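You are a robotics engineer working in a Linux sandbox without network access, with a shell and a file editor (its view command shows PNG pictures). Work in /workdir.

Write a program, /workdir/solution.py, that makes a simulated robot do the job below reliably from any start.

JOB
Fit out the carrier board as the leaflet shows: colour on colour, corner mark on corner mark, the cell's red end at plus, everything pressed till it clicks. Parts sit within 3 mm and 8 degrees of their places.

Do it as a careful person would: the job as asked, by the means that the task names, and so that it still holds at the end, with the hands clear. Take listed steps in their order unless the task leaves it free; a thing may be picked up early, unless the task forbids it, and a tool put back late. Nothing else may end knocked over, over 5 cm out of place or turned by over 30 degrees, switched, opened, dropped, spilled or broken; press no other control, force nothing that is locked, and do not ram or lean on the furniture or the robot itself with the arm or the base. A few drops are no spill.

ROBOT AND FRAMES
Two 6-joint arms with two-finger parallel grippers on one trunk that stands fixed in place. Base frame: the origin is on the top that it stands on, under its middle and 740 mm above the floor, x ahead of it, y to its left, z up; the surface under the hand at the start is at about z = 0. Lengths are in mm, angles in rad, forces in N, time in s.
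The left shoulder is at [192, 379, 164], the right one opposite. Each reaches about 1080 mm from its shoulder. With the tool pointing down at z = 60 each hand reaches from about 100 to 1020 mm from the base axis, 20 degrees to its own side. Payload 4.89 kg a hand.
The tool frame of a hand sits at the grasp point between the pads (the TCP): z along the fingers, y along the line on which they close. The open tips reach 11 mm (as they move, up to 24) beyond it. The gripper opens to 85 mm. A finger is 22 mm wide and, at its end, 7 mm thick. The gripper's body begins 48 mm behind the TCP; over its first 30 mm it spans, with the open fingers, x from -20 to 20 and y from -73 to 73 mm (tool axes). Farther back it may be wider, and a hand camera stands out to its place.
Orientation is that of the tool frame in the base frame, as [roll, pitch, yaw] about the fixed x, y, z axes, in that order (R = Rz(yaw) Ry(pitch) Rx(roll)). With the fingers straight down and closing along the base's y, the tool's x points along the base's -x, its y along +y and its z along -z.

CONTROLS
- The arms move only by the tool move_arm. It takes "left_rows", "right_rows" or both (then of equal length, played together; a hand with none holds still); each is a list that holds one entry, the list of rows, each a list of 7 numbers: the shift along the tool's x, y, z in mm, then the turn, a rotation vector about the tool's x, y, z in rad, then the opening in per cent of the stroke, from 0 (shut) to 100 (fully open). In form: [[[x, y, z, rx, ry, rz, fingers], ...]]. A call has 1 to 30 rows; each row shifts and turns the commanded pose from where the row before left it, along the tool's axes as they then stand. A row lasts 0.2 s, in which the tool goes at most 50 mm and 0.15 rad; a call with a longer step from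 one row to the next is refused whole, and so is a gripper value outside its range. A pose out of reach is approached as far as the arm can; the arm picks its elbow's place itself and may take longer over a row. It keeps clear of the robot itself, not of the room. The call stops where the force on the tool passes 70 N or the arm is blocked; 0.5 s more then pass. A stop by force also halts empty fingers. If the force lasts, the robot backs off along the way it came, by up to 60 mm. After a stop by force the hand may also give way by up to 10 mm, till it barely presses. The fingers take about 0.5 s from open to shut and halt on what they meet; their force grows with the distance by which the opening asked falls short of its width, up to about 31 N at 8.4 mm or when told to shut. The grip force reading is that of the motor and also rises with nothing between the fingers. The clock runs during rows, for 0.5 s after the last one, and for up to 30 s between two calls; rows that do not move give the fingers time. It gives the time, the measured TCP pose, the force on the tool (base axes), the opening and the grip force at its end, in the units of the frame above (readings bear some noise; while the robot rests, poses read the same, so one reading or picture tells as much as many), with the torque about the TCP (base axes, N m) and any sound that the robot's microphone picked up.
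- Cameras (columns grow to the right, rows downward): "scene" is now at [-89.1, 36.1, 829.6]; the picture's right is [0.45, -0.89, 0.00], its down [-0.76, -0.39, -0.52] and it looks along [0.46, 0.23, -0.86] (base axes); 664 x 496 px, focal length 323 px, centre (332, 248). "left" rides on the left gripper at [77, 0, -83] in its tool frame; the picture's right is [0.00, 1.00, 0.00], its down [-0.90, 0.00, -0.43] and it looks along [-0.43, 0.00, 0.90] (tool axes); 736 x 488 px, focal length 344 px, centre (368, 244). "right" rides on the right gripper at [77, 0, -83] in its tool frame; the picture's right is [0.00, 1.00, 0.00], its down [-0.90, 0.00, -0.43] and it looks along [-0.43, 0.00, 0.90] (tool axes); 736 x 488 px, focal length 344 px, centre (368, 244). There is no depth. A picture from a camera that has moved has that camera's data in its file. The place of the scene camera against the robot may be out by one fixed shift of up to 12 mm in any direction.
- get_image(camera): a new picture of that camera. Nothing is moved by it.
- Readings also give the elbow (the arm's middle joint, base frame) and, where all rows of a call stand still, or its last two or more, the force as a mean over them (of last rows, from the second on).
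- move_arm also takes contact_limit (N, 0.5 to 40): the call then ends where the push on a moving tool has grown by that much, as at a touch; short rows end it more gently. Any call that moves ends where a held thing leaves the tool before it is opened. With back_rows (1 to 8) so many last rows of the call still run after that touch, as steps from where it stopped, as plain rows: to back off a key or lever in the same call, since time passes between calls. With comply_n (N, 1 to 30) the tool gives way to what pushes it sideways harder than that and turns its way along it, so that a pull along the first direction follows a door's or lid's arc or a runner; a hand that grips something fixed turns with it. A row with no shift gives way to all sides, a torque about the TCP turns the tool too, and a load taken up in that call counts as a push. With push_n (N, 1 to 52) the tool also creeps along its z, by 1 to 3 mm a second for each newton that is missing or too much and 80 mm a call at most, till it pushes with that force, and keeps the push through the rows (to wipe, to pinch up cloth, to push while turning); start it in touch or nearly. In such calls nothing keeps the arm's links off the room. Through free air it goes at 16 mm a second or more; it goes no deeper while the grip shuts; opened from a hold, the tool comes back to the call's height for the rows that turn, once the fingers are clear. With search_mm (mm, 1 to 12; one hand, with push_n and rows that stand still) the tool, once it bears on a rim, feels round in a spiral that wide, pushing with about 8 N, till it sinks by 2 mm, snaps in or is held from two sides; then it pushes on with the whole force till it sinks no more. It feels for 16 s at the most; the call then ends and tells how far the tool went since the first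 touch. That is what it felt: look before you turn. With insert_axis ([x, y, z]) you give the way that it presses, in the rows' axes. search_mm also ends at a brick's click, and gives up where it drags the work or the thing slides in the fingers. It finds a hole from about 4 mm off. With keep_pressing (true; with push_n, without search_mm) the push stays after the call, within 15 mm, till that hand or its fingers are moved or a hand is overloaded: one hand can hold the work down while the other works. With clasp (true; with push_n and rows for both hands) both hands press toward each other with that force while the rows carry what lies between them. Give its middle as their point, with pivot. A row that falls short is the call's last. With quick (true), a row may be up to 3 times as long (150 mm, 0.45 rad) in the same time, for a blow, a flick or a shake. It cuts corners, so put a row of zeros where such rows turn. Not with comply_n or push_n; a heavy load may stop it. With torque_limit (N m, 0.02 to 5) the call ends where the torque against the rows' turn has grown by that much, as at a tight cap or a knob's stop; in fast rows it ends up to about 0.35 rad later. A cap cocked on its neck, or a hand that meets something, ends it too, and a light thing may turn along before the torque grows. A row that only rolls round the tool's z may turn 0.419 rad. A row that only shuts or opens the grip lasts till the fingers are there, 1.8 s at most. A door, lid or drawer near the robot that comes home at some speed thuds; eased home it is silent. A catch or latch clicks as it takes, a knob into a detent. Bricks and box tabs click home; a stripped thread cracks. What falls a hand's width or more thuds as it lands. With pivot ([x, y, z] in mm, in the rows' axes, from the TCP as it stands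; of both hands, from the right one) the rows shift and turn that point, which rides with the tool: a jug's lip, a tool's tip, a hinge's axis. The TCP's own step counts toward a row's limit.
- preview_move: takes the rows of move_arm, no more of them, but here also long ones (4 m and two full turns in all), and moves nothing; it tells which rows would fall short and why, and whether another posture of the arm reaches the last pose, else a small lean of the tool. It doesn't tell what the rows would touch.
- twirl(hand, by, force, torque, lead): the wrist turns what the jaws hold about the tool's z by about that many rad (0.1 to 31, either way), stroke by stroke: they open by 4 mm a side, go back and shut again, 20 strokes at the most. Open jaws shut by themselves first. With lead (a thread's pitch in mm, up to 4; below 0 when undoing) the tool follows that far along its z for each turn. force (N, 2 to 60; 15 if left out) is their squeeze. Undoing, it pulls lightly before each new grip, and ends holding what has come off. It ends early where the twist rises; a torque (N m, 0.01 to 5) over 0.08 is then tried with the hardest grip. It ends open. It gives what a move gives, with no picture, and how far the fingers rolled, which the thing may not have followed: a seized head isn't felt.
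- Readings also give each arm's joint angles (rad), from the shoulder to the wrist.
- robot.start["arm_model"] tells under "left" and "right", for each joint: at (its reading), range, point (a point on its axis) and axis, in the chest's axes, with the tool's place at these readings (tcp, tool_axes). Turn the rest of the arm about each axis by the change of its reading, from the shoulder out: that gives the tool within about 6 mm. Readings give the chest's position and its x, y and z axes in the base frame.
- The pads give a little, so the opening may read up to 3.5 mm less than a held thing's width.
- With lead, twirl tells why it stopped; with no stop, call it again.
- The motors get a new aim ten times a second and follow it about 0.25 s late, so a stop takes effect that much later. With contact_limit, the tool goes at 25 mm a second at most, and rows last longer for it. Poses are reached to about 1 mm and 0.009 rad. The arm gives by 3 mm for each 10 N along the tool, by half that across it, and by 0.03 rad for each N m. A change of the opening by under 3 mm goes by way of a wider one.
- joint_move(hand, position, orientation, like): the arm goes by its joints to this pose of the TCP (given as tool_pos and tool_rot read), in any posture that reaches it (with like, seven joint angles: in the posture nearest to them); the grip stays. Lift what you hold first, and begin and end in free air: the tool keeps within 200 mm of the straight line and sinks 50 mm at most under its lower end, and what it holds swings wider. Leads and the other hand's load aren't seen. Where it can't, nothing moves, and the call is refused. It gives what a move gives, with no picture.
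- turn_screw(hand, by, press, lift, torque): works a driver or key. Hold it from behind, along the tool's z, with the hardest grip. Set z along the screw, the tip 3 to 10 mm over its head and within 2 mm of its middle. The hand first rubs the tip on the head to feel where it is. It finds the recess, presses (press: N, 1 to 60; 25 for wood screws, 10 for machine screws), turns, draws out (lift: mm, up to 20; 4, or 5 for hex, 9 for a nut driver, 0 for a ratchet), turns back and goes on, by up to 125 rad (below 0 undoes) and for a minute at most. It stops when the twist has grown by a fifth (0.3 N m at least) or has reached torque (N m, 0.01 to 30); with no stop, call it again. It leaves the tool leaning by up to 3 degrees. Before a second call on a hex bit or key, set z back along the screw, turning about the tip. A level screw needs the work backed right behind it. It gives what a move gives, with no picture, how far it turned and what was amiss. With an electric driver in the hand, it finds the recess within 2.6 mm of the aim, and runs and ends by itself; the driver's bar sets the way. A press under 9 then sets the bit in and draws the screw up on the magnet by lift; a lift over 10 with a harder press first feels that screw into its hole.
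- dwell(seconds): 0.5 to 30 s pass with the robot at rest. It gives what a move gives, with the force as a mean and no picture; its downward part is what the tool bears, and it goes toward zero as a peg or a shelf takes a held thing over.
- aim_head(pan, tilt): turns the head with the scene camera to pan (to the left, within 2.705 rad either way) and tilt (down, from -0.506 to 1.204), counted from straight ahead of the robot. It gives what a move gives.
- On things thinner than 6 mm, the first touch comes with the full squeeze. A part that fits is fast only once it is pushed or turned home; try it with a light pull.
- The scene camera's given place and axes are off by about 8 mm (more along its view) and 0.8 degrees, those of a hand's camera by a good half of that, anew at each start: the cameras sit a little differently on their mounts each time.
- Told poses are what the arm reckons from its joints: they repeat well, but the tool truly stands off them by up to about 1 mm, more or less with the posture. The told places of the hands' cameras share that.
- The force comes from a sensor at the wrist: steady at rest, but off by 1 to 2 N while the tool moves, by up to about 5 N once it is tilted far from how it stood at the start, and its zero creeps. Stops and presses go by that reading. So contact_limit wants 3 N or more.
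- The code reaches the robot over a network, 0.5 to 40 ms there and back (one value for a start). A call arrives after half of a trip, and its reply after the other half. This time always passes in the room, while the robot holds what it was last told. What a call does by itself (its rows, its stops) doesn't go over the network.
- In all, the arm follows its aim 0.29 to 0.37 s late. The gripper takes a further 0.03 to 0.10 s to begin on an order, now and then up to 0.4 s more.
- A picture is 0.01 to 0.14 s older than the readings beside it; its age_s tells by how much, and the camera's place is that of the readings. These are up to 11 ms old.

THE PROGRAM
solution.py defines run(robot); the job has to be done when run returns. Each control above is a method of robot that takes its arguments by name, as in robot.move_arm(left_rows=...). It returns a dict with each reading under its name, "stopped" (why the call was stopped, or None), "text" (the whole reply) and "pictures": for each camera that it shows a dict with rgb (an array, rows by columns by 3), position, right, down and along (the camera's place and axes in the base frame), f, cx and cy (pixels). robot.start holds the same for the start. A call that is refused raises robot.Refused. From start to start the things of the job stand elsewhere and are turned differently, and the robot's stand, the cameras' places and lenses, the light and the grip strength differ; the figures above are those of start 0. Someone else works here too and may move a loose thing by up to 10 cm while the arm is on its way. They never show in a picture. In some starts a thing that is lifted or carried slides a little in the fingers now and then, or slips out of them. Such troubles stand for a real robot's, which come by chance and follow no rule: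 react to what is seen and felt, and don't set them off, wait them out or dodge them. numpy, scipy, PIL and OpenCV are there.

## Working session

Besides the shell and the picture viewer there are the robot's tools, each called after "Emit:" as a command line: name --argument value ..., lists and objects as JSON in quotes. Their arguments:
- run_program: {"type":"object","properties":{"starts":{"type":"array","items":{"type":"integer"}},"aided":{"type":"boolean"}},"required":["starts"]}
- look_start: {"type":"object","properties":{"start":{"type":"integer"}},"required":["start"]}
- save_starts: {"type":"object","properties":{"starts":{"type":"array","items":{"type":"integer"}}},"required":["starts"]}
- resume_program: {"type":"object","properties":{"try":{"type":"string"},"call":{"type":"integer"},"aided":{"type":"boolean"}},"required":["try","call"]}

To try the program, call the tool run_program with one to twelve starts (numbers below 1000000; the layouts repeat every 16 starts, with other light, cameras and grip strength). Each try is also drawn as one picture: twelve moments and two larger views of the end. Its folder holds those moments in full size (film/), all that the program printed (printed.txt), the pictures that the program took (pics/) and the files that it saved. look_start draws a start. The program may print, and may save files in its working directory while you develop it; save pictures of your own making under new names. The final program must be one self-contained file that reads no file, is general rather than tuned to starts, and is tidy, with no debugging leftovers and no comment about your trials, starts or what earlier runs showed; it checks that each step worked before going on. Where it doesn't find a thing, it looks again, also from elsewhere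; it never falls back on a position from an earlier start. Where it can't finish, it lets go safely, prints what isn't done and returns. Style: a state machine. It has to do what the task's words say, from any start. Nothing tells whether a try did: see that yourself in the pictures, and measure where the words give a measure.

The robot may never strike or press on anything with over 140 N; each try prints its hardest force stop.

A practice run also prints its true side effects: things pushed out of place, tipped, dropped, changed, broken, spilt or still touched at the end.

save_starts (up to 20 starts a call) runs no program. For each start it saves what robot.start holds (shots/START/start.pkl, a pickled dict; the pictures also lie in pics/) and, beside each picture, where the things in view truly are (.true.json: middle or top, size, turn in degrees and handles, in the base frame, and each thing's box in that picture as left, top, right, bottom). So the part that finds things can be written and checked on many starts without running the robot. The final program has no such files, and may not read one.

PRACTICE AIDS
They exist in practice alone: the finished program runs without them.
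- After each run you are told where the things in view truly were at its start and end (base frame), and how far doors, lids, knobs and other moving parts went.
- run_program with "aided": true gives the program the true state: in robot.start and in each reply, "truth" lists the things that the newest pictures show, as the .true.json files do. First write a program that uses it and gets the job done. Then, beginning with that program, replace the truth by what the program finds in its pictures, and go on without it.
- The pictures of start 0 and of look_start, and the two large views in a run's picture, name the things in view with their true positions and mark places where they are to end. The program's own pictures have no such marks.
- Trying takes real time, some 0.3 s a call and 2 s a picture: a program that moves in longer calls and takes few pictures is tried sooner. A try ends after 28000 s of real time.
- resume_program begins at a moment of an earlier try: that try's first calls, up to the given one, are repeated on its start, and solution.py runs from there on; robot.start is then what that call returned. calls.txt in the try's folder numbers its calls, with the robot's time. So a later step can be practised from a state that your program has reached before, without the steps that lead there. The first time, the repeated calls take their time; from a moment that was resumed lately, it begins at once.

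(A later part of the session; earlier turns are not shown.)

```bash
cd /workdir; cat src/40_arms.py
```

```text
# ---------------------------------------------------------------------------------------------
# The arms
# ---------------------------------------------------------------------------------------------

SHOULDER_HEIGHT, UPPER_ARM, FOREARM, WRIST_LINK, TOOL_LENGTH = 164.0, 425.0, 392.2, 100.0, 242.0
UPPER_ARM_SIDE, FOREARM_SIDE, TOOL_SIDE = 138.0, 7.0, 134.0     # inward from the plane through the base's axis
STROKE = 85.0
ROLL_LIMIT = 2.98
GIVE = 0.35             # of the arm, for each newton with which it presses
CAMERA_IN_TOOL = Pose(turn(Y * -0.445) @ np.column_stack([Y, -X, Z]), (77, 0, -83))
CLUTTER_TOP = 43.0      # nothing on the board or in the trays stands higher

# The robot is modelled as balls (x, y, z, radius); these are the head's mast.
MAST = np.array([[0, 0, 0, 64], [0, 0, 50, 62], [0, 0, 120, 55], [12, 0, 190, 55]]
                + [[35 - 0.26 * z, 0, z, 36] for z in range(240, 860, 40)], float)
# The robot itself keeps these balls, in the tool's frame, off its upper arm.
HAND_GUARD = np.array([[0, -40, -35, 67], [0, 40, -35, 67]], float)
DOWN = np.diag([1.0, -1.0, -1.0])


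class Trouble(Exception):
    """A step did not go as planned."""


def ball_gap(a, b):
    """The least gap between two sets of balls, each (..., count, 4)."""
    a, b = a[..., :, None, :], b[..., None, :, :]
    return (norm(a[..., :3] - b[..., :3]) - a[..., 3] - b[..., 3]).min((-1, -2))


def behind_balls(eye, points, balls):
    """Which points the balls hide from the eye."""
    sight, centres = points - eye, balls[:, :3] - eye
    along = np.clip(unit(sight) @ centres.T, 0, norm(sight)[..., None])
    nearest = dot(centres, centres) - 2 * along * (unit(sight) @ centres.T) + along ** 2
    return (nearest < balls[:, 3] ** 2).any(-1)


class Posture:
    """How an arm stands, elbow up, for a batch of TCP places and directions of the fingers."""

    def __init__(self, arm, places, directions):
        self.arm, self.places, self.directions = arm, places, directions
        self.wrist = places - TOOL_LENGTH * directions
        east, north, _ = (self.wrist - arm.shoulder).T
        radius = np.maximum(np.hypot(east, north), TOOL_SIDE + 1)
        self.heading = wrap(np.arctan2(north, east) + arm.sign * np.arcsin(TOOL_SIDE / radius))
        ahead = np.column_stack([np.cos(self.heading), np.sin(self.heading), 0 * radius])
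        self.inward = arm.sign * np.cross(ahead, Z)
        self.link = unit(arm.sign * np.cross(self.inward, directions))
        self.knuckle = self.wrist - WRIST_LINK * self.link - TOOL_SIDE * self.inward
        out, up = dot(self.knuckle - arm.shoulder, ahead), self.knuckle[:, 2] - SHOULDER_HEIGHT
        self.stretch = np.hypot(out, up)
        cosine = (UPPER_ARM ** 2 + self.stretch ** 2 - FOREARM ** 2) / (2 * UPPER_ARM * self.stretch)
        rake = np.arctan2(out, up) - np.arccos(np.clip(cosine, -1, 1))
        self.elbow = arm.shoulder + UPPER_ARM * (np.sin(rake)[:, None] * ahead + np.cos(rake)[:, None] * Z)
        self.valid = ((radius > 165) & (abs(self.heading) < 2.9) & (self.stretch > 156) & (self.stretch < 808)
                      & (rake > -1.5) & (abs(dot(self.inward, directions)) < 0.9))

    def rolls(self, rotations):
        """The last joint's angles for these orientations of the tool."""
        x = rotations[:, :, 0]
        return np.arctan2(dot(x, np.cross(self.link, self.directions)), -dot(x, self.link))

    def rotations(self, rolls):
        x = np.sin(rolls)[:, None] * np.cross(self.link, self.directions) - np.cos(rolls)[:, None] * self.link
        return np.stack([x, np.cross(self.directions, x), self.directions], -1)

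    def links(self):
        """Balls round the shoulder and upper arm, and round the rest of the arm down to the wrist."""
        def chain(a, a_side, b, b_side, count, radius):
            share = np.linspace(0, 1, count)[:, None]
            centres = (a + a_side * self.inward)[:, None] * (1 - share) + (b + b_side * self.inward)[:, None] * share
            return np.concatenate([centres, np.full((*centres.shape[:2], 1), radius)], -1)

        shoulder, elbow, knuckle, wrist = self.arm.shoulder, self.elbow, self.knuckle, self.wrist
        upper = [chain(shoulder, 0, shoulder, 150, 4, 72), chain(shoulder, UPPER_ARM_SIDE, elbow, UPPER_ARM_SIDE, 9, 56)]
        lower = [chain(elbow, 150, elbow, 0, 3, 72), chain(elbow, FOREARM_SIDE, knuckle, FOREARM_SIDE, 8, 50),
                 chain(knuckle, 0, knuckle, TOOL_SIDE, 3, 56), chain(wrist, 0, wrist + 90 * self.directions, 0, 3, 54)]
        return np.concatenate(upper, 1), np.concatenate(lower, 1)


class Arm:
    """One arm with its hand and camera."""

    def __init__(self, robot, side):
        self.robot, self.side, self.reading = robot, side, robot.start
        self.sign = 1 if side == 'left' else -1
        self.shoulder = np.append(robot.start['arm_model'][side]['point'][0][:2], SHOULDER_HEIGHT)
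        self.pedestal = np.array([[*self.shoulder[:2], z, 82] for z in (0, 55, 110, 165)])
        self.lens = Lens()
        self.opening = STROKE           # the opening asked for
        self.load = np.zeros((0, 3))    # corners of the held part, in the tool's frame
        self.aim = self.pose.p          # where the TCP has been told to be; it follows that in steps of 1 mm
        self.clicked = False

    @property
    def pose(self):
        angles = self.reading[self.side + '_tool_rot']
        return Pose(Rotation.from_euler('xyz', angles).as_matrix(), self.reading[self.side + '_tool_pos'])

    @property
    def force(self):
        return np.array(self.reading[self.side + '_force'])

    @property
    def width(self):
        return self.reading[self.side + '_grip_width']

    def posture(self, poses):
        return Posture(self, np.array([pose.p for pose in poses]), np.array([pose.R[:, 2] for pose in poses]))

    def rolls(self, poses):
        return self.posture(poses).rolls(np.array([pose.R for pose in poses]))

    def hand_balls(self, poses, opening=None):
        """Balls round the gripper's body, the camera, the fingers and the held part, for each pose."""
        opening = max(self.opening, self.width) if opening is None else opening
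        tip, half = finger_reach(min(opening, STROKE)), opening / 2
        balls = [(0, 0, -120, 46), (0, 0, -85, 44), (82, 0, -94, 34), (55, 0, -130, 25)]
        for side in (-1, 1):
            balls += [(0, side * 48, -62, 30), (0, side * (half + 20), tip - 60, 28),
                      (0, side * (half + 7), tip - 35, 16), (0, side * (half + 6), tip - 14, 15)]
        balls = np.array(balls + [(*corner, 0) for corner in self.load], float)
        return np.array([np.column_stack([pose(balls[:, :3]), balls[:, 3]]) for pose in poses])

    def balls(self, poses):
        return np.concatenate([*self.posture(poses).links(), self.hand_balls(poses)], 1)

    @property
    def body(self):
        return self.balls([self.pose])[0]

    def line(self, start, end, pace):
        """Poses along a straight move, at most pace mm apart, that do not roll the wrist through its stop."""
        rolls, lean = self.rolls([start, end]), rotvec(swing(start.R[:, 2], end.R[:, 2]))
        swept = np.ptp(rolls) + norm(lean) + 1.5 * np.ptp(self.posture([start, end]).heading)
        count = int(max(norm(end.p - start.p) / pace, swept / 0.135)) + 1
        share = np.arange(1, count + 1)[:, None] / count
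        posture = Posture(self, start.p + share * (end.p - start.p), turn(share * lean) @ start.R[:, 2])
        return list(map(Pose, posture.rotations(rolls[0] + share[:, 0] * (rolls[1] - rolls[0])), posture.places))

    def rows(self, poses):
        """The rows of move_arm that lead from the present pose through the given ones."""
        rows, before = [], Pose(self.pose.R, self.aim)
        for pose in poses:
            spin = rotvec(before.R.T @ pose.R)
            count = int(norm(spin) / 0.149) + 1
            for k in range(count):
                shift = (pose.p - before.p) / count @ before.R @ turn(spin * k / count)
                rows.append([*map(float, shift), *map(float, spin / count), float(self.opening / STROKE * 100)])
            before = pose
        return rows

    def can_follow(self, poses):
        """Whether the robot, by its own account, gets through these poses."""
        rows, before = [], self.pose
        for pose in poses[::-1][::len(poses) // 30 + 1][::-1]:
            step = before.inverse @ pose
            rows.append([*map(float, step.p), *map(float, rotvec(step.R)), float(self.opening / STROKE * 100)])
            before = pose
        return 'fall short' not in self.robot.preview_move(**{self.side + '_rows': [rows]})['text']

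    def follow(self, poses, rest=0, **options):
        """Move through poses, then rest for some rows. Gives why the move was stopped, or None."""
        rows, stopped = self.rows(poses + poses[-1:] * rest), None
        while rows and not stopped:
            self.reading, rows = self.robot.move_arm(**{self.side + '_rows': [rows[:30]]}, **options), rows[30:]
            self.clicked |= 'snap' in self.reading['text']
            stopped = self.reading['stopped'] or ('out of reach' if 'out of reach' in self.reading['text'] else None)
        off = self.pose.p - poses[-1].p
        self.aim = poses[-1].p + off * (1 if stopped or norm(off) > 1.3 else 0.35)
        return stopped

    def slide(self, goal, pace, **options):
        stopped = self.follow(self.line(self.pose, goal, pace), **options)
        if stopped and 'left the tool' in stopped and not len(self.load):   # the fingers came off what they pressed
            stopped = self.follow(self.line(self.pose, goal, pace), **options)
        return stopped

    def grip(self, opening):
        self.opening = float(np.clip(opening, 0, STROKE))
        self.follow([Pose(self.pose.R, self.aim)], rest=2)

    def press(self, force, **options):
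        """Bear straight down with a force, then ease off."""
        self.follow([Pose(self.pose.R, self.aim)], rest=5, push_n=float(force),
                    insert_axis=list(map(float, -self.pose.R[2])), **options)
        self.aim = self.pose.p - Z * GIVE * max(0, self.force[2])
        self.follow([self.pose], rest=1)


class Workspace:
    """Both arms and what they have to keep clear of."""

    def __init__(self, robot):
        self.robot = robot
        self.arms = [Arm(robot, 'left'), Arm(robot, 'right')]
        self.furniture = None

    def furnish(self, leaflet):
        self.furniture = Solid([prism.placed(leaflet) for prism in (EASEL, *WALLS)])

    def other(self, arm):
        return self.arms[arm is self.arms[0]]

    def clearance(self, arm, poses, deck=CLUTTER_TOP, opening=None):
        """Room to spare at each pose, the other arm's moving links aside; below zero where it cannot be."""
        posture = arm.posture(poses)
        (upper, lower), hand = posture.links(), arm.hand_balls(poses, opening)
        moving = np.concatenate([upper[:, 4:], lower, hand], 1)
        guard = np.array([np.column_stack([pose(HAND_GUARD[:, :3]), HAND_GUARD[:, 3]]) for pose in poses])
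        room = np.min([(self.furniture.distance(moving[..., :3]) - moving[..., 3]).min(1) - 4,
                       ball_gap(moving, np.vstack([MAST, self.other(arm).pedestal])) - 8,
                       ball_gap(hand, arm.pedestal) - 8, ball_gap(hand, upper) - 10,
                       ball_gap(guard, upper[:, 4:]), ball_gap(guard, upper[:, :4]) + 28,
                       ball_gap(lower[:, -3:], upper) - 35, ball_gap(hand, lower[:, :11])], 0)
        free = posture.valid & (abs(arm.rolls(poses)) < ROLL_LIMIT) & ((hand[..., 2] - hand[..., 3]).min(1) > deck)
        return np.where(free & ((lower[..., 2] - lower[..., 3]).min(1) > CLUTTER_TOP), room, -np.inf)

    def routes(self, arm, goal, pace, obstacle=None):
        """Clear paths to a pose: the straight one, then detours that have room, the shorter ones first."""
        start = arm.pose
        hands = arm.hand_balls([start, goal])
        shortfall = np.maximum(0, CLUTTER_TOP + 2 - (hands[..., 2] - hands[..., 3]).min(1))
        first, last = start.shifted(Z * shortfall[0]), goal.shifted(Z * shortfall[1])

        def room(poses):
            spare = self.clearance(arm, poses)
            return spare if obstacle is None else np.minimum(spare, ball_gap(arm.balls(poses), obstacle) - 15)

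        at_ends = np.nan_to_num(room([first, last]), neginf=0)
        for corners in self.detours(arm, first, last):
            path = [pose for a, b in itertools.pairwise([first, *corners, last]) for pose in arm.line(a, b, pace)]
            leeway = np.minimum(*(spare - 4 + 0.08 * norm(np.array([pose.p for pose in path]) - end.p)
                                  for spare, end in zip(at_ends, (first, last))))
            if (room(path) >= np.minimum(leeway, 10)).all():
                yield ((arm.line(start, first, pace) if shortfall[0] else []) + path
                       + (arm.line(last, goal, pace) if shortfall[1] else []))

    @staticmethod
    def detours(arm, first, last):
        """Lists of poses to go by, the shorter ways first. At a corner the wrist makes its whole turn."""
        yield []
        span = np.array([-400, -250, -130, -50, 0, 50, 130, 250, 400])
        spots = np.vstack([(grid(span, span, rise) + hub).reshape(-1, 3) for rise in (0, 40, 150, 320)
                           for hub in (first.p, (first.p + last.p) / 2, last.p)])
        length = norm(spots - first.p) + norm(spots - last.p) + (4 if len(arm.load) else 0.2) * spots[:, 2]
        directions, rolls = np.array([first.R[:, 2], last.R[:, 2]]), arm.rolls([first, last])
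        for spot in spots[np.argsort(length)]:
            posture = Posture(arm, np.array([spot, spot]), directions)
            if posture.valid.all():
                yield [Pose(rotation, spot) for rotation in posture.rotations(rolls)]

    def park(self, arm, keep_off, pace=45):
        """Swing an arm outward, to where it is well clear of the given balls. Gives whether it got there."""
        headings = arm.sign * np.arange(-1.6, 2.7, 0.2)
        places = np.array([arm.shoulder + (radius * np.cos(heading), radius * np.sin(heading), rise)
                           for heading in headings for radius in (340, 480) for rise in (60, 220)])
        posture = Posture(arm, places, np.tile(-Z, (len(places), 1)))
        poses = list(map(Pose, posture.rotations(np.full(len(places), np.clip(arm.rolls([arm.pose]), -2, 2))), places))
        gap = np.array([ball_gap(balls, keep_off) for balls in arm.balls(poses)])
        cost = abs(arm.sign * posture.heading - 1.2) - np.minimum(gap, 80) / 40 + places[:, 2] / 1000
        usable = (gap > 20) & (self.clearance(arm, poses) > 15)
        for index in [index for index in np.argsort(cost) if usable[index]][:6]:
            paths = itertools.islice(self.routes(arm, poses[index], pace, self.other(arm).body), 0, 40, 4)
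            path = next(filter(arm.can_follow, paths), None)
            if path and not arm.follow(path):
                return True
        return False

    def make_way(self, arm, poses, sight=None):
        """Get the other arm clear of this one at all these poses, and of its line of sight. Gives whether it is."""
        swept = arm.balls(poses[::-2]).reshape(-1, 4)
        if sight is not None:
            beam = np.linspace(poses[-1](CAMERA_IN_TOOL.p), sight, 10)
            swept = np.vstack([swept, np.column_stack([beam, np.zeros(10)])])
        return ball_gap(swept, self.other(arm).body) >= 18 or self.park(self.other(arm), swept)

    def travel(self, arm, goal, pace=45, sight=None, may_yield=True):
        """Bring a hand to a pose through free air. Gives why it was stopped, or None."""
        for path in itertools.islice(self.routes(arm, goal, pace), 0, 48, 4):
            if not self.make_way(arm, path, sight):
                if may_yield and self.park(arm, self.other(arm).body, pace):    # it had the other one shut in
                    return self.travel(arm, goal, pace, sight, may_yield=False)
                break
            if arm.can_follow(path):
                return arm.follow(path, rest=2)
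        raise Trouble(f'the {arm.side} arm finds no clear way')

    def viewpoints(self, arm, target, distance, spots):
        """Tool poses that show the target at one of these spots of the hand's picture, and a cost for each."""
        outward = unit((target - arm.shoulder) * (1, 1, 0))
        in_tool = CAMERA_IN_TOOL(unit(np.column_stack([spots, np.ones(len(spots))])) * distance)
        rotations = [swing(-Z, unit(lean * outward - Z)) @ turn(Z * step * PI / 8) @ DOWN
                     for lean in (0, -0.35, 0.35, 0.8) for step in range(16)]
        poses = [Pose(rotation, target - rotation @ offset) for rotation in rotations for offset in in_tool]
        room = self.clearance(arm, poses)
        cost = 0.25 * abs(arm.rolls(poses) - arm.rolls([arm.pose])) + np.maximum(0, 30 - room) / 20
        fixed = np.vstack([MAST] + [each.pedestal for each in self.arms])
        options = []
        for pose, spare, price, links in zip(poses, room, cost, np.concatenate(arm.posture(poses).links(), 1)):
            beam = np.linspace(target + Z * 10, pose(CAMERA_IN_TOOL.p), 8)[1:]
            if (spare > 6 and ball_gap(np.column_stack([beam, np.zeros(7)]), np.vstack([fixed, links])) > 15
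                    and self.furniture.distance(beam).min() > 5):
                options.append((price + 3 * norm(pose.R[:2, 2]) + norm(pose.p - arm.pose.p) / 1000, pose))
        return options

    def view(self, picture, lens, arm=None):
        """A picture as a View that knows what the robot hides in it."""
        view = View(picture, lens)
        height, width = view.hidden.shape
        eye = view.camera.p
        ground = view.ground(grid(np.arange(1.5, width, 4), np.arange(1.5, height, 4))[..., :2], 0)
        balls = [MAST] + [each.pedestal for each in self.arms]
        balls += [np.concatenate(each.posture([each.pose]).links(), 1)[0] if each is arm else each.body
                  for each in self.arms]
        balls = np.vstack(balls) * (1, 1, 1, 0.92)
        hidden = behind_balls(eye, ground, balls[norm(balls[:, :3] - eye) > balls[:, 3] + (0 if arm else 150)])
        if arm:
            opening = round(arm.width)
            hidden |= hand_shape(opening, opening).cast(arm.pose.local(eye), arm.pose.local(ground))[1] != BACKGROUND
        view.hidden = cv2.resize(hidden.astype(np.uint8), (width, height), interpolation=cv2.INTER_NEAREST)
        return view

    def look(self, arm):
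        return self.view(self.robot.get_image(camera=arm.side)['pictures'][arm.side], arm.lens, arm)

    def look_from(self, arm, options, target):
        """Take a picture from the cheapest of the viewpoints that the arm gets to."""
        for _, pose in sorted(options, key=lambda option: option[0])[:30:6]:
            try:
                if not self.travel(arm, pose, sight=target):
                    return self.look(arm)
            except Trouble:
                continue
        raise Trouble(f'the {arm.side} camera finds no place to look from')
```

```bash
cd /workdir; cat src/50_table.py
```

```text
# ---------------------------------------------------------------------------------------------
# What is known about the table
# ---------------------------------------------------------------------------------------------

SURE = 0.4      # the agreement from which a sighting is believed


@dataclass(eq=False)
class Sighting:
    kind: Kind
    pose: Pose
    score: float

    @property
    def centre(self):
        return self.pose(self.kind.shape.centre)


def peaks(values, plane, least):
    """The points of a grid at which the values peak, the highest first."""
    tops = (values >= cv2.dilate(values, np.ones((13, 13), np.uint8))) & (values > least)
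    return plane[tops][np.argsort(-values[tops])]


class Table:
    """Where the leaflet, the board, the trays and the loose parts were last seen."""

    def __init__(self):
        self.leaflet = None
        self.board = None
        self.trays = []
        self.sightings = []
        self.fitted = []
        self.board_shape = board_shape(self.fitted)

    def mark_fitted(self, step):
        self.fitted.append(step)
        self.board_shape = board_shape(self.fitted)

    def wanted(self):
        return list(dict.fromkeys(step[0] for step in STEPS if step not in self.fitted))

    def over_board(self, points, margin=0):
        return (abs(self.board.local(points))[..., :2] < self.board_shape.high[:2] + margin).all(-1)

    def floor_at(self, point):
        if self.over_board(point):
            return BOARD_TOP
        in_tray = any((abs(tray.local(point))[:2] < TRAY.high[:2]).all() for tray in self.trays)
        return TRAY_FLOOR if in_tray else 0.0

    def on_floor(self, point):
        return np.array([point[0], point[1], self.floor_at(point)])

    def surroundings(self, point, radius=90, apart=()):
        """Everything solid near a point, as one Solid; without the sightings apart."""
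        prisms = [EASEL.placed(self.leaflet)]
        if self.over_board(point, radius):
            prisms += self.board_shape.placed(self.board)
        for tray in self.trays:
            prisms += TRAY.placed(tray)
        for sighting in self.sightings:
            if sighting not in apart and sighting.score > 0.8 * SURE:
                prisms += sighting.kind.shape.placed(sighting.pose)
        near = [prism for prism in prisms if (prism.normals @ point - prism.offsets).max() < radius]
        return Solid([box(0, 0, 5000, 5000, -50, 0, 'grey'), *near])

    def open_ground(self, view, points):
        """Which points a view shows that are neither under the board nor behind the leaflet or the wall."""
        eye = view.camera.p
        screens = Solid([prism.placed(self.leaflet) for prism in (EASEL, *WALLS)]
                        + [box(0, 0, 290, 186, 0, BOARD_TOP, 'resist').placed(self.board)])
        return view.shows(points) & (screens.cast(eye, points)[0] > norm(points - eye))

    def blots(self, view):
        """Spots on the board that do not show the paint that belongs there."""
        local = grid(np.arange(-138, 139, 2.0), np.arange(-86, 87, 2.0), 8)
        plane, eye = self.board(local), self.board.local(view.camera.p)
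        paints = np.array([self.board_shape.cast(eye, row)[1] for row in local])
        colours, odd = view.sample(view.project(plane), 1.0), np.zeros(paints.shape)
        for paint in np.unique(self.board_shape.paint):
            odd[paints == paint] = 1 - likeness(colours[paints == paint], paint)
        return peaks(cv2.GaussianBlur(odd * view.shows(plane), (0, 0), 2), plane, 0.4)[:12]

    def specks(self, view, around, radius):
        """Spots near a point that stand out from the plain ground about them."""
        span = np.arange(-radius, radius + 1, 2.0)
        plane = grid(around[0] + span, around[1] + span, 10)
        colours = view.sample(view.project(plane), 1.0)
        ground = cv2.medianBlur(np.clip(colours, 0, 255).astype(np.uint8), 41).astype(np.float32)
        sight = plane - view.camera.p
        usable = self.open_ground(view, plane) & (norm(sight[..., :2]) < -1.4 * sight[..., 2])
        odd = cv2.GaussianBlur(norm(colours - ground) / (norm(ground) + 30) * usable, (0, 0), 1.8)
        return peaks(odd * usable, plane, 0.07)[:45]

    def scan(self, view, around, radius, kinds=None, tumbled=False):
        """Note the loose parts that a view shows near a point."""
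        span = np.linspace(-1, 1, 21)
        blots = [blot for blot in self.blots(view) if norm(blot - around) < radius] if tumbled else []
        for speck in [*self.specks(view, around, radius), *blots]:
            for kind in kinds or self.wanted():
                shape = kind.shape
                colours = view.sample(view.project(speck + grid(span, span) * shape.radius))
                if likeness(colours, shape.paint[0]).mean() < (0.01 if tumbled else 0.08):
                    continue
                rotations = all_rotations(shape) if tumbled else upright_rotations(shape)
                hits = search(shape, [view], self.on_floor(speck), 0.6 * shape.radius + 7, rotations, 2)
                if hits[0][0] > 0.6:
                    score, pose = best_fit(shape, [view], [pose for _, pose in hits], RESTING, (3, 2))
                    self.note(Sighting(kind, pose, score))

    def is_loose(self, sighting):
        """Whether a sighting can be of a loose part: not sunk in the board, nor one that is fitted already."""
        centre = self.board.local(sighting.centre)
        twins = [norm(centre[:2] - (x, y)) for kind, x, y in self.fitted if kind is sighting.kind]
        return min(twins, default=np.inf) > 14 and not (centre[2] < 1 and self.over_board(sighting.centre, -3))

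    def note(self, new):
        """Keep a sighting, unless a better one explains the same spot."""
        def rivals(old):
            gap = norm((old.centre - new.centre)[:2])
            return gap < max(old.kind.shape.radius, new.kind.shape.radius) * 0.6

        if new.score > 0.5 * SURE and self.is_loose(new):
            same = [old for old in self.sightings if old.kind is new.kind and rivals(old)]
            if all(old.score < new.score for old in same):
                self.sightings = [old for old in self.sightings if old not in same] + [new]

    def forget(self, point, radius):
        self.sightings = [old for old in self.sightings if norm((old.centre - point)[:2]) > radius]


def identify(kind, views, around, reach):
    """Find how a part lies near a point of the ground, from two close views."""
    shape = kind.shape
    guesses = [pose for view in views for _, pose in search(shape, [view], around, reach, upright_rotations(shape), 3)]
    score, pose = best_fit(shape, views, guesses, FREE)
    if score < 1.3 * SURE or pose.tilt > 0.15:
        guesses = [pose for view in views for _, pose in search(shape, [view], around, reach, all_rotations(shape), 8)]
        score, pose = best_fit(shape, views, [pose, *guesses], FREE, (9, 6, 3, 2))
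    if pose.tilt < 0.2:
        level = pose.turned(swing(pose.R[:, 2], Z), pose(shape.centre))
        sight = np.mean([view.camera.p for view in views], 0) - level.p
        if abs(around[2] - level.p[2]) < 7:
            level = level.shifted(sight * (around[2] - level.p[2]) / sight[2])
        level_score, level = best_fit(shape, views, [level], UPRIGHT, (5, 3, 2))
        if pose.tilt < 0.05 or level_score > 0.96 * score:
            score, pose = level_score, level
    return Sighting(kind, pose, score)


def landmarks(shape, board, view, half=22, reach=24):
    """Match a drawing of each part's place with a view. Gives those places on the board, and their pixels."""
    eye, span = board.local(view.camera.p), np.arange(-half - reach, half + reach + 1)
    places, pixels = [], []
    for _, x, y in STEPS:
        plane = grid(x + span, y + span)
        inner = plane[reach:-reach, reach:-reach]
        if view.shows(board(inner)).mean() > 0.7:
            drawn = cv2.GaussianBlur(PAINT_RGB[shape.cast(eye, inner)[1]], (0, 0), 0.8)
            seen = view.project(board(plane))
            _, score, _, (column, row) = cv2.minMaxLoc(cv2.matchTemplate(view.sample(seen), drawn, cv2.TM_CCOEFF_NORMED))
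            if score > 0.5:
                places.append((x, y, 0))
                pixels.append(seen[row + half, column + half])
    return np.reshape(places, (-1, 3)), np.reshape(pixels, (-1, 2))


def locate_board(shape, board, view, freedom, use=None):
    """The board as one view shows it, from a guess that may be 20 mm out: its outline's support, and its pose."""
    def fit(guess):
        pose = refine(shape, guess, [view], freedom, (8, 4, 2), use)
        return Outline(shape, pose, view).support(pose), pose

    def moved(step):
        return board.turned(turn(step[3:]), board.p).shifted(step[:3])

    def misses(step):
        return np.append(view.project(moved(step)(places)) - pixels, freedom @ step)

    first = fit(board)
    if first[0] > 0.62:
        return first
    (places, pixels), step = landmarks(shape, board, view), np.zeros(6)
    for loss in ('soft_l1', 'cauchy'):
        step = least_squares(misses, step, loss=loss, f_scale=2, x_scale='jac').x
    return max(first, fit(moved(step)), key=lambda found: found[0])


def calibrate(shape, views, board):
    """Learn a hand camera's mount and colour balance from views of the board. Gives the board's pose."""
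    lens = views[0].lens
    corners = grid([-130, 130], [-80, 80]).reshape(-1, 3)

    def unpack(values):
        return Pose(turn(values[3:6]), values[:3]), Pose.flat(*values[6:8], BOARD_TOP, values[8])

    def misses(values):
        mount, place = unpack(values)
        return np.ravel([(view.told @ mount)(points) - place(corners) for view, points in zip(views, seen)])

    for _ in range(2):
        seen = [view.camera.local(locate_board(shape, board, view, slack(10, 0.02))[1](corners)) for view in views]
        start = np.concatenate([lens.mount.p, rotvec(lens.mount.R), board.p[:2], [board.yaw]])
        lens.mount, board = unpack(least_squares(misses, start, loss='cauchy', x_scale='jac').x)
    marks = board([prism.top.mean(0) for prism in shape.prisms if len(prism.top) == 3])
    colours = np.vstack([view.sample(view.project(marks)[None], 0.3)[0][view.shows(marks)] for view in views])
    lens.balance = neutral_balance(colours / lens.balance)
    return board


# ---------------------------------------------------------------------------------------------
# Grasps
# ---------------------------------------------------------------------------------------------

@dataclass
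class Grasp:
    hand: Pose      # the tool in the part's frame
    width: float
    lean: float     # of the tool from the part's upright, about the line on which the fingers close
    cost: float


@dataclass
class Plan:
    arm: Arm
    grasp: Grasp
    pick: Pose      # the part as it lies
    opening: float  # of the fingers on their way to it
    goal: Pose      # the part as it is let go: on the board in the board's frame, else in the robot's
    direct: bool    # whether it goes on the board, or is only set down to be taken anew
    cost: float


@functools.lru_cache(maxsize=None)
def grasps(kind):
    """Ways to hold a part, the best first."""
    shape, found = kind.shape, []
    size = np.round(2 * shape.high)
    for quarter in (0,) if shape.axis is Z else (0, 2) if shape.axis is X else range(4):
        length, width = size[quarter % 2], size[1 - quarter % 2]
        offsets = [offset for offset in (0, 4, -4, 7.5, -7.5, 13, -13, 20, -20)
                   if abs(offset) <= (8 if shape.axis is Z else length / 2 + 3)]
        leans = np.radians([0, 12, -12, 22, -22, 40, -40, 65, -65, 90, -90, 115, -115])
        for lean, offset, depth in itertools.product(leans, offsets, kind.depths):
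            rotation = turn(Z * quarter * PI / 2) @ DOWN @ turn(Y * lean)
            hand = Pose(rotation, Z * kind.hold - rotation @ (offset, 0, finger_reach(width) - depth))
            points = hand.local(shape.points)
            on_pads = points[(abs(points[:, 0]) < 9.5) & (abs(points[:, 1]) > width / 2 - 0.7)
                             & (points[:, 2] < finger_reach(width) - 1)]
            if len(on_pads) and np.ptp(on_pads[:, ::2], axis=0).max() > 3:
                cost = 3 * abs(lean) + 0.2 * abs(offset) + 0.5 * (kind.depths[0] - depth)
                found.append(Grasp(hand, width, lean, cost))
    return sorted(found, key=lambda grasp: grasp.cost)


def alike(shape, pose):
    """The poses that a shape cannot be told apart in."""
    axis, centre = pose.R @ (Z if shape.axis is None else shape.axis), pose(shape.centre)
    level = np.cross(Z, axis)
    if shape.axis is not None and norm(level) > 0.02:
        spin = np.arctan2(np.cross(pose.R[:, 1], level) @ axis, pose.R[:, 1] @ level)
        pose = pose.turned(turn(axis * spin), centre)
    return [pose.turned(turn(axis * spin), centre) for spin in shape.spins]


def finger_room(solid, tool, width, opening):
    """The least gap between the fingers and the things about, as they close."""
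    points = hand_shape(width, opening).points
    return solid.distance(tool(points[points[:, 2] > finger_reach(width) - 46])).min()


def approach(tool):
    """The direction from which the fingers come: from above, along their pads."""
    return unit(Z - tool.R[:, 1] * tool.R[2, 1])


class Planner:
    """Chooses the arm and the grasp for a part, and where to let go of it."""

    def __init__(self, workspace, table):
        self.workspace, self.table = workspace, table
        self.tried = []     # the tool poses in which the present part has been taken or set in so far

    def staleness(self, tool):
        """A cost for being like what has been tried before."""
        cost = 0
        for old in self.tried:
            gap, angle = norm(tool.p - old.p), norm(rotvec(old.R.T @ tool.R))
            cost += 2 * (gap < 12 and abs(tool.R[:, 1] @ old.R[:, 1]) > 0.85)
            cost += 3 * np.exp(-(gap / 8) ** 2 - (angle / 0.2) ** 2)
        return cost

    def stances(self, arm, parts, grasp, solid, gaps, least):
        """For those poses of a part at which the arm can hold it so: (cost, wrist roll, pose, opening)."""
        parts = [part for part in parts if (part.R @ grasp.hand.R)[2, 2] < -0.33 and abs((part.R @ grasp.hand.R)[2, 1]) < 0.72]
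        if not parts:
            return []
        tools = [part @ grasp.hand for part in parts]
        room = np.minimum(*(self.workspace.clearance(arm, [tool.shifted(approach(tool) * rise) for tool in tools],
                                                     -9, grasp.width + 2 * gaps[0]) for rise in (0, 50)))
        found = []
        for part, tool, spare, roll in zip(parts, tools, room, arm.rolls(tools)):
            if spare > 0:
                fits = [(min(finger_room(solid, tool, grasp.width, grasp.width + 2 * gap), gap - 1), gap) for gap in gaps]
                fit, gap = max(fits)
                if fit > least:
                    cost = (1.5 * max(0, 2.5 - fit) + max(0, 25 - spare) / 12 + 2 * norm(tool.R[:2, 2])
                            + 2 * max(0, abs(roll) - 2.6) + self.staleness(tool))
                    found.append((cost, roll, part, grasp.width + 2 * gap))
        return found

    def picks(self, arm, sighting, grasp, solid):
        return self.stances(arm, alike(sighting.kind.shape, sighting.pose), grasp, solid, (4, 2.2), 0.3)

    def direct(self, sighting, step, near_arm):
        """The best plan that takes a part from where it lies to its place on the board, or None."""
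        kind, x, y = step
        board, best = self.table.board, None
        site = board @ Pose.flat(x, y, kind.rest - 0.5)
        here = self.table.surroundings(sighting.centre, apart=[sighting])
        there = self.table.surroundings(site.p, apart=self.table.sightings)
        for grasp, arm in itertools.product(grasps(kind), self.workspace.arms):
            if grasp.cost > (best.cost if best else 5):
                break
            if abs(grasp.lean) > 0.5:
                continue
            picks = self.picks(arm, sighting, grasp, here)
            seats = self.stances(arm, alike(kind.shape, site), grasp, there, (3.5,), 0) if picks else []
            for (pick_cost, pick_roll, part, opening), (seat_cost, seat_roll, seat, _) in itertools.product(picks, seats):
                cost = grasp.cost + pick_cost + 0.3 * seat_cost + 0.15 * abs(pick_roll - seat_roll) + (arm is not near_arm)
                if best is None or cost < best.cost:
                    best = Plan(arm, grasp, part, opening, Pose(board.R.T @ seat.R, (x, y, kind.seat)), True, cost)
        return best

    def free_spot(self, arm, sighting):
        """A clear piece of ground near a part that this arm reaches, and if it can be, the other one too."""
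        table = self.table
        spots = table.leaflet(grid(np.arange(-500, 501, 20), np.arange(-560, -150, 20)).reshape(-1, 3))
        robot = np.vstack([MAST[:1]] + [each.pedestal[:1] for each in self.workspace.arms])
        room = np.minimum(table.surroundings(spots.mean(0), 1000).distance(spots + Z * 60),
                          (norm(spots[:, None] - robot[:, :3]) - robot[:, 3]).min(1) - 60)
        standing = Solid([prism for prism in table.surroundings(spots.mean(0), 1000, [sighting]).prisms
                          if max(prism.top[:, 2].max(), prism.bottom[:, 2].max()) > TRAY_FLOOR + 1])
        room = np.minimum(room, standing.distance(spots + Z * 6))
        strain = [np.maximum(0, abs(norm((spots - each.shoulder)[:, :2]) - 560) - 230)
                  for each in (arm, self.workspace.other(arm))]
        cost = 40 * np.maximum(0, 55 - room) + 20 * strain[0] + 5 * strain[1] + norm(spots - sighting.centre)
        return table.on_floor(spots[cost.argmin()])

    def set_down(self, arm, kind, grasp, spot, solid):
        """Stances in which to leave a held part at a spot, as nearly upright as the hand allows."""
        for tilt in np.linspace(0, grasp.lean, 7):
            rotation = turn(grasp.hand.R[:, 1] * -tilt)
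            low = Z * (kind.shape.points @ rotation[2]).min() + rotation @ kind.shape.centre * (1, 1, 0)
            parts = [Pose.flat(*spot + Z * 0.5, step * PI / 6) @ Pose(rotation, -low) for step in range(12)]
            found = self.stances(arm, parts, grasp, solid, (3.5,), 0.3)
            if found:
                return [(cost + 12 * max(0, abs(tilt) - 0.2), roll, part) for cost, roll, part, _ in found]
        return []

    def aside(self, arm, held, grasp):
        """A pose on free ground in which to leave a held part, or None."""
        spot = self.free_spot(arm, held)
        rests = self.set_down(arm, held.kind, grasp, spot, self.table.surroundings(spot))
        return min(rests, key=lambda rest: rest[0])[2] if rests else None

    def roundabout(self, sighting):
        """The best plan that only moves a part to free ground, and rights it as far as it can, or None."""
        kind, best = sighting.kind, None
        here = self.table.surroundings(sighting.centre, apart=[sighting])
        for arm in self.workspace.arms:
            spot = self.free_spot(arm, sighting)
            there = self.table.surroundings(spot, apart=[sighting])
            for grasp in grasps(kind):
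                base = grasp.cost - 3 * abs(grasp.lean)
                if best and base > best.cost:
                    continue
                picks = [pick for pick in self.picks(arm, sighting, grasp, here) if not best or base + pick[0] < best.cost]
                rests = self.set_down(arm, kind, grasp, spot, there) if picks else []
                for (pick_cost, pick_roll, part, opening), (rest_cost, rest_roll, rest) in itertools.product(picks, rests):
                    cost = base + pick_cost + rest_cost + 0.15 * abs(pick_roll - rest_roll)
                    if best is None or cost < best.cost:
                        best = Plan(arm, grasp, part, opening, rest, False, cost)
        return best

    def thumb(self, step, near_arm, along):
        """An arm and a tool pose with the fingertips on top of a part that is home, so far along it."""
        kind, x, y = step
        top = self.table.board @ Pose.flat(x, y + along, kind.seat + kind.deck)
        tops = [top @ Pose.flat(0, 0, 0, yaw) for yaw in np.arange(0, 8, 4 if kind.spread else 1) * PI / 4]
        solid, options = self.table.surroundings(top.p, apart=self.table.sightings), []
        for lean, arm in itertools.product(np.radians([0, 3, -3, 6, -6, 12, -12, 22, -22]), self.workspace.arms):
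            rotation = DOWN @ turn(Z * PI / 2) @ turn(Y * lean)
            hand = Pose(rotation, -rotation @ (-11 * np.sign(lean), 0, finger_reach(kind.spread)))
            for cost, roll, part, _ in self.stances(arm, tops, Grasp(hand, kind.spread, lean, 0), solid, (1.5,), -1):
                cost += 0.5 * abs(roll - arm.rolls([arm.pose])[0]) + 2 * (arm is not near_arm) + 60 * abs(lean)
                options.append((cost, arm, part @ hand))
        if not options:
            raise Trouble(f'no hand can press on the {kind.name}')
        return min(options, key=lambda option: option[0])[1:]
```

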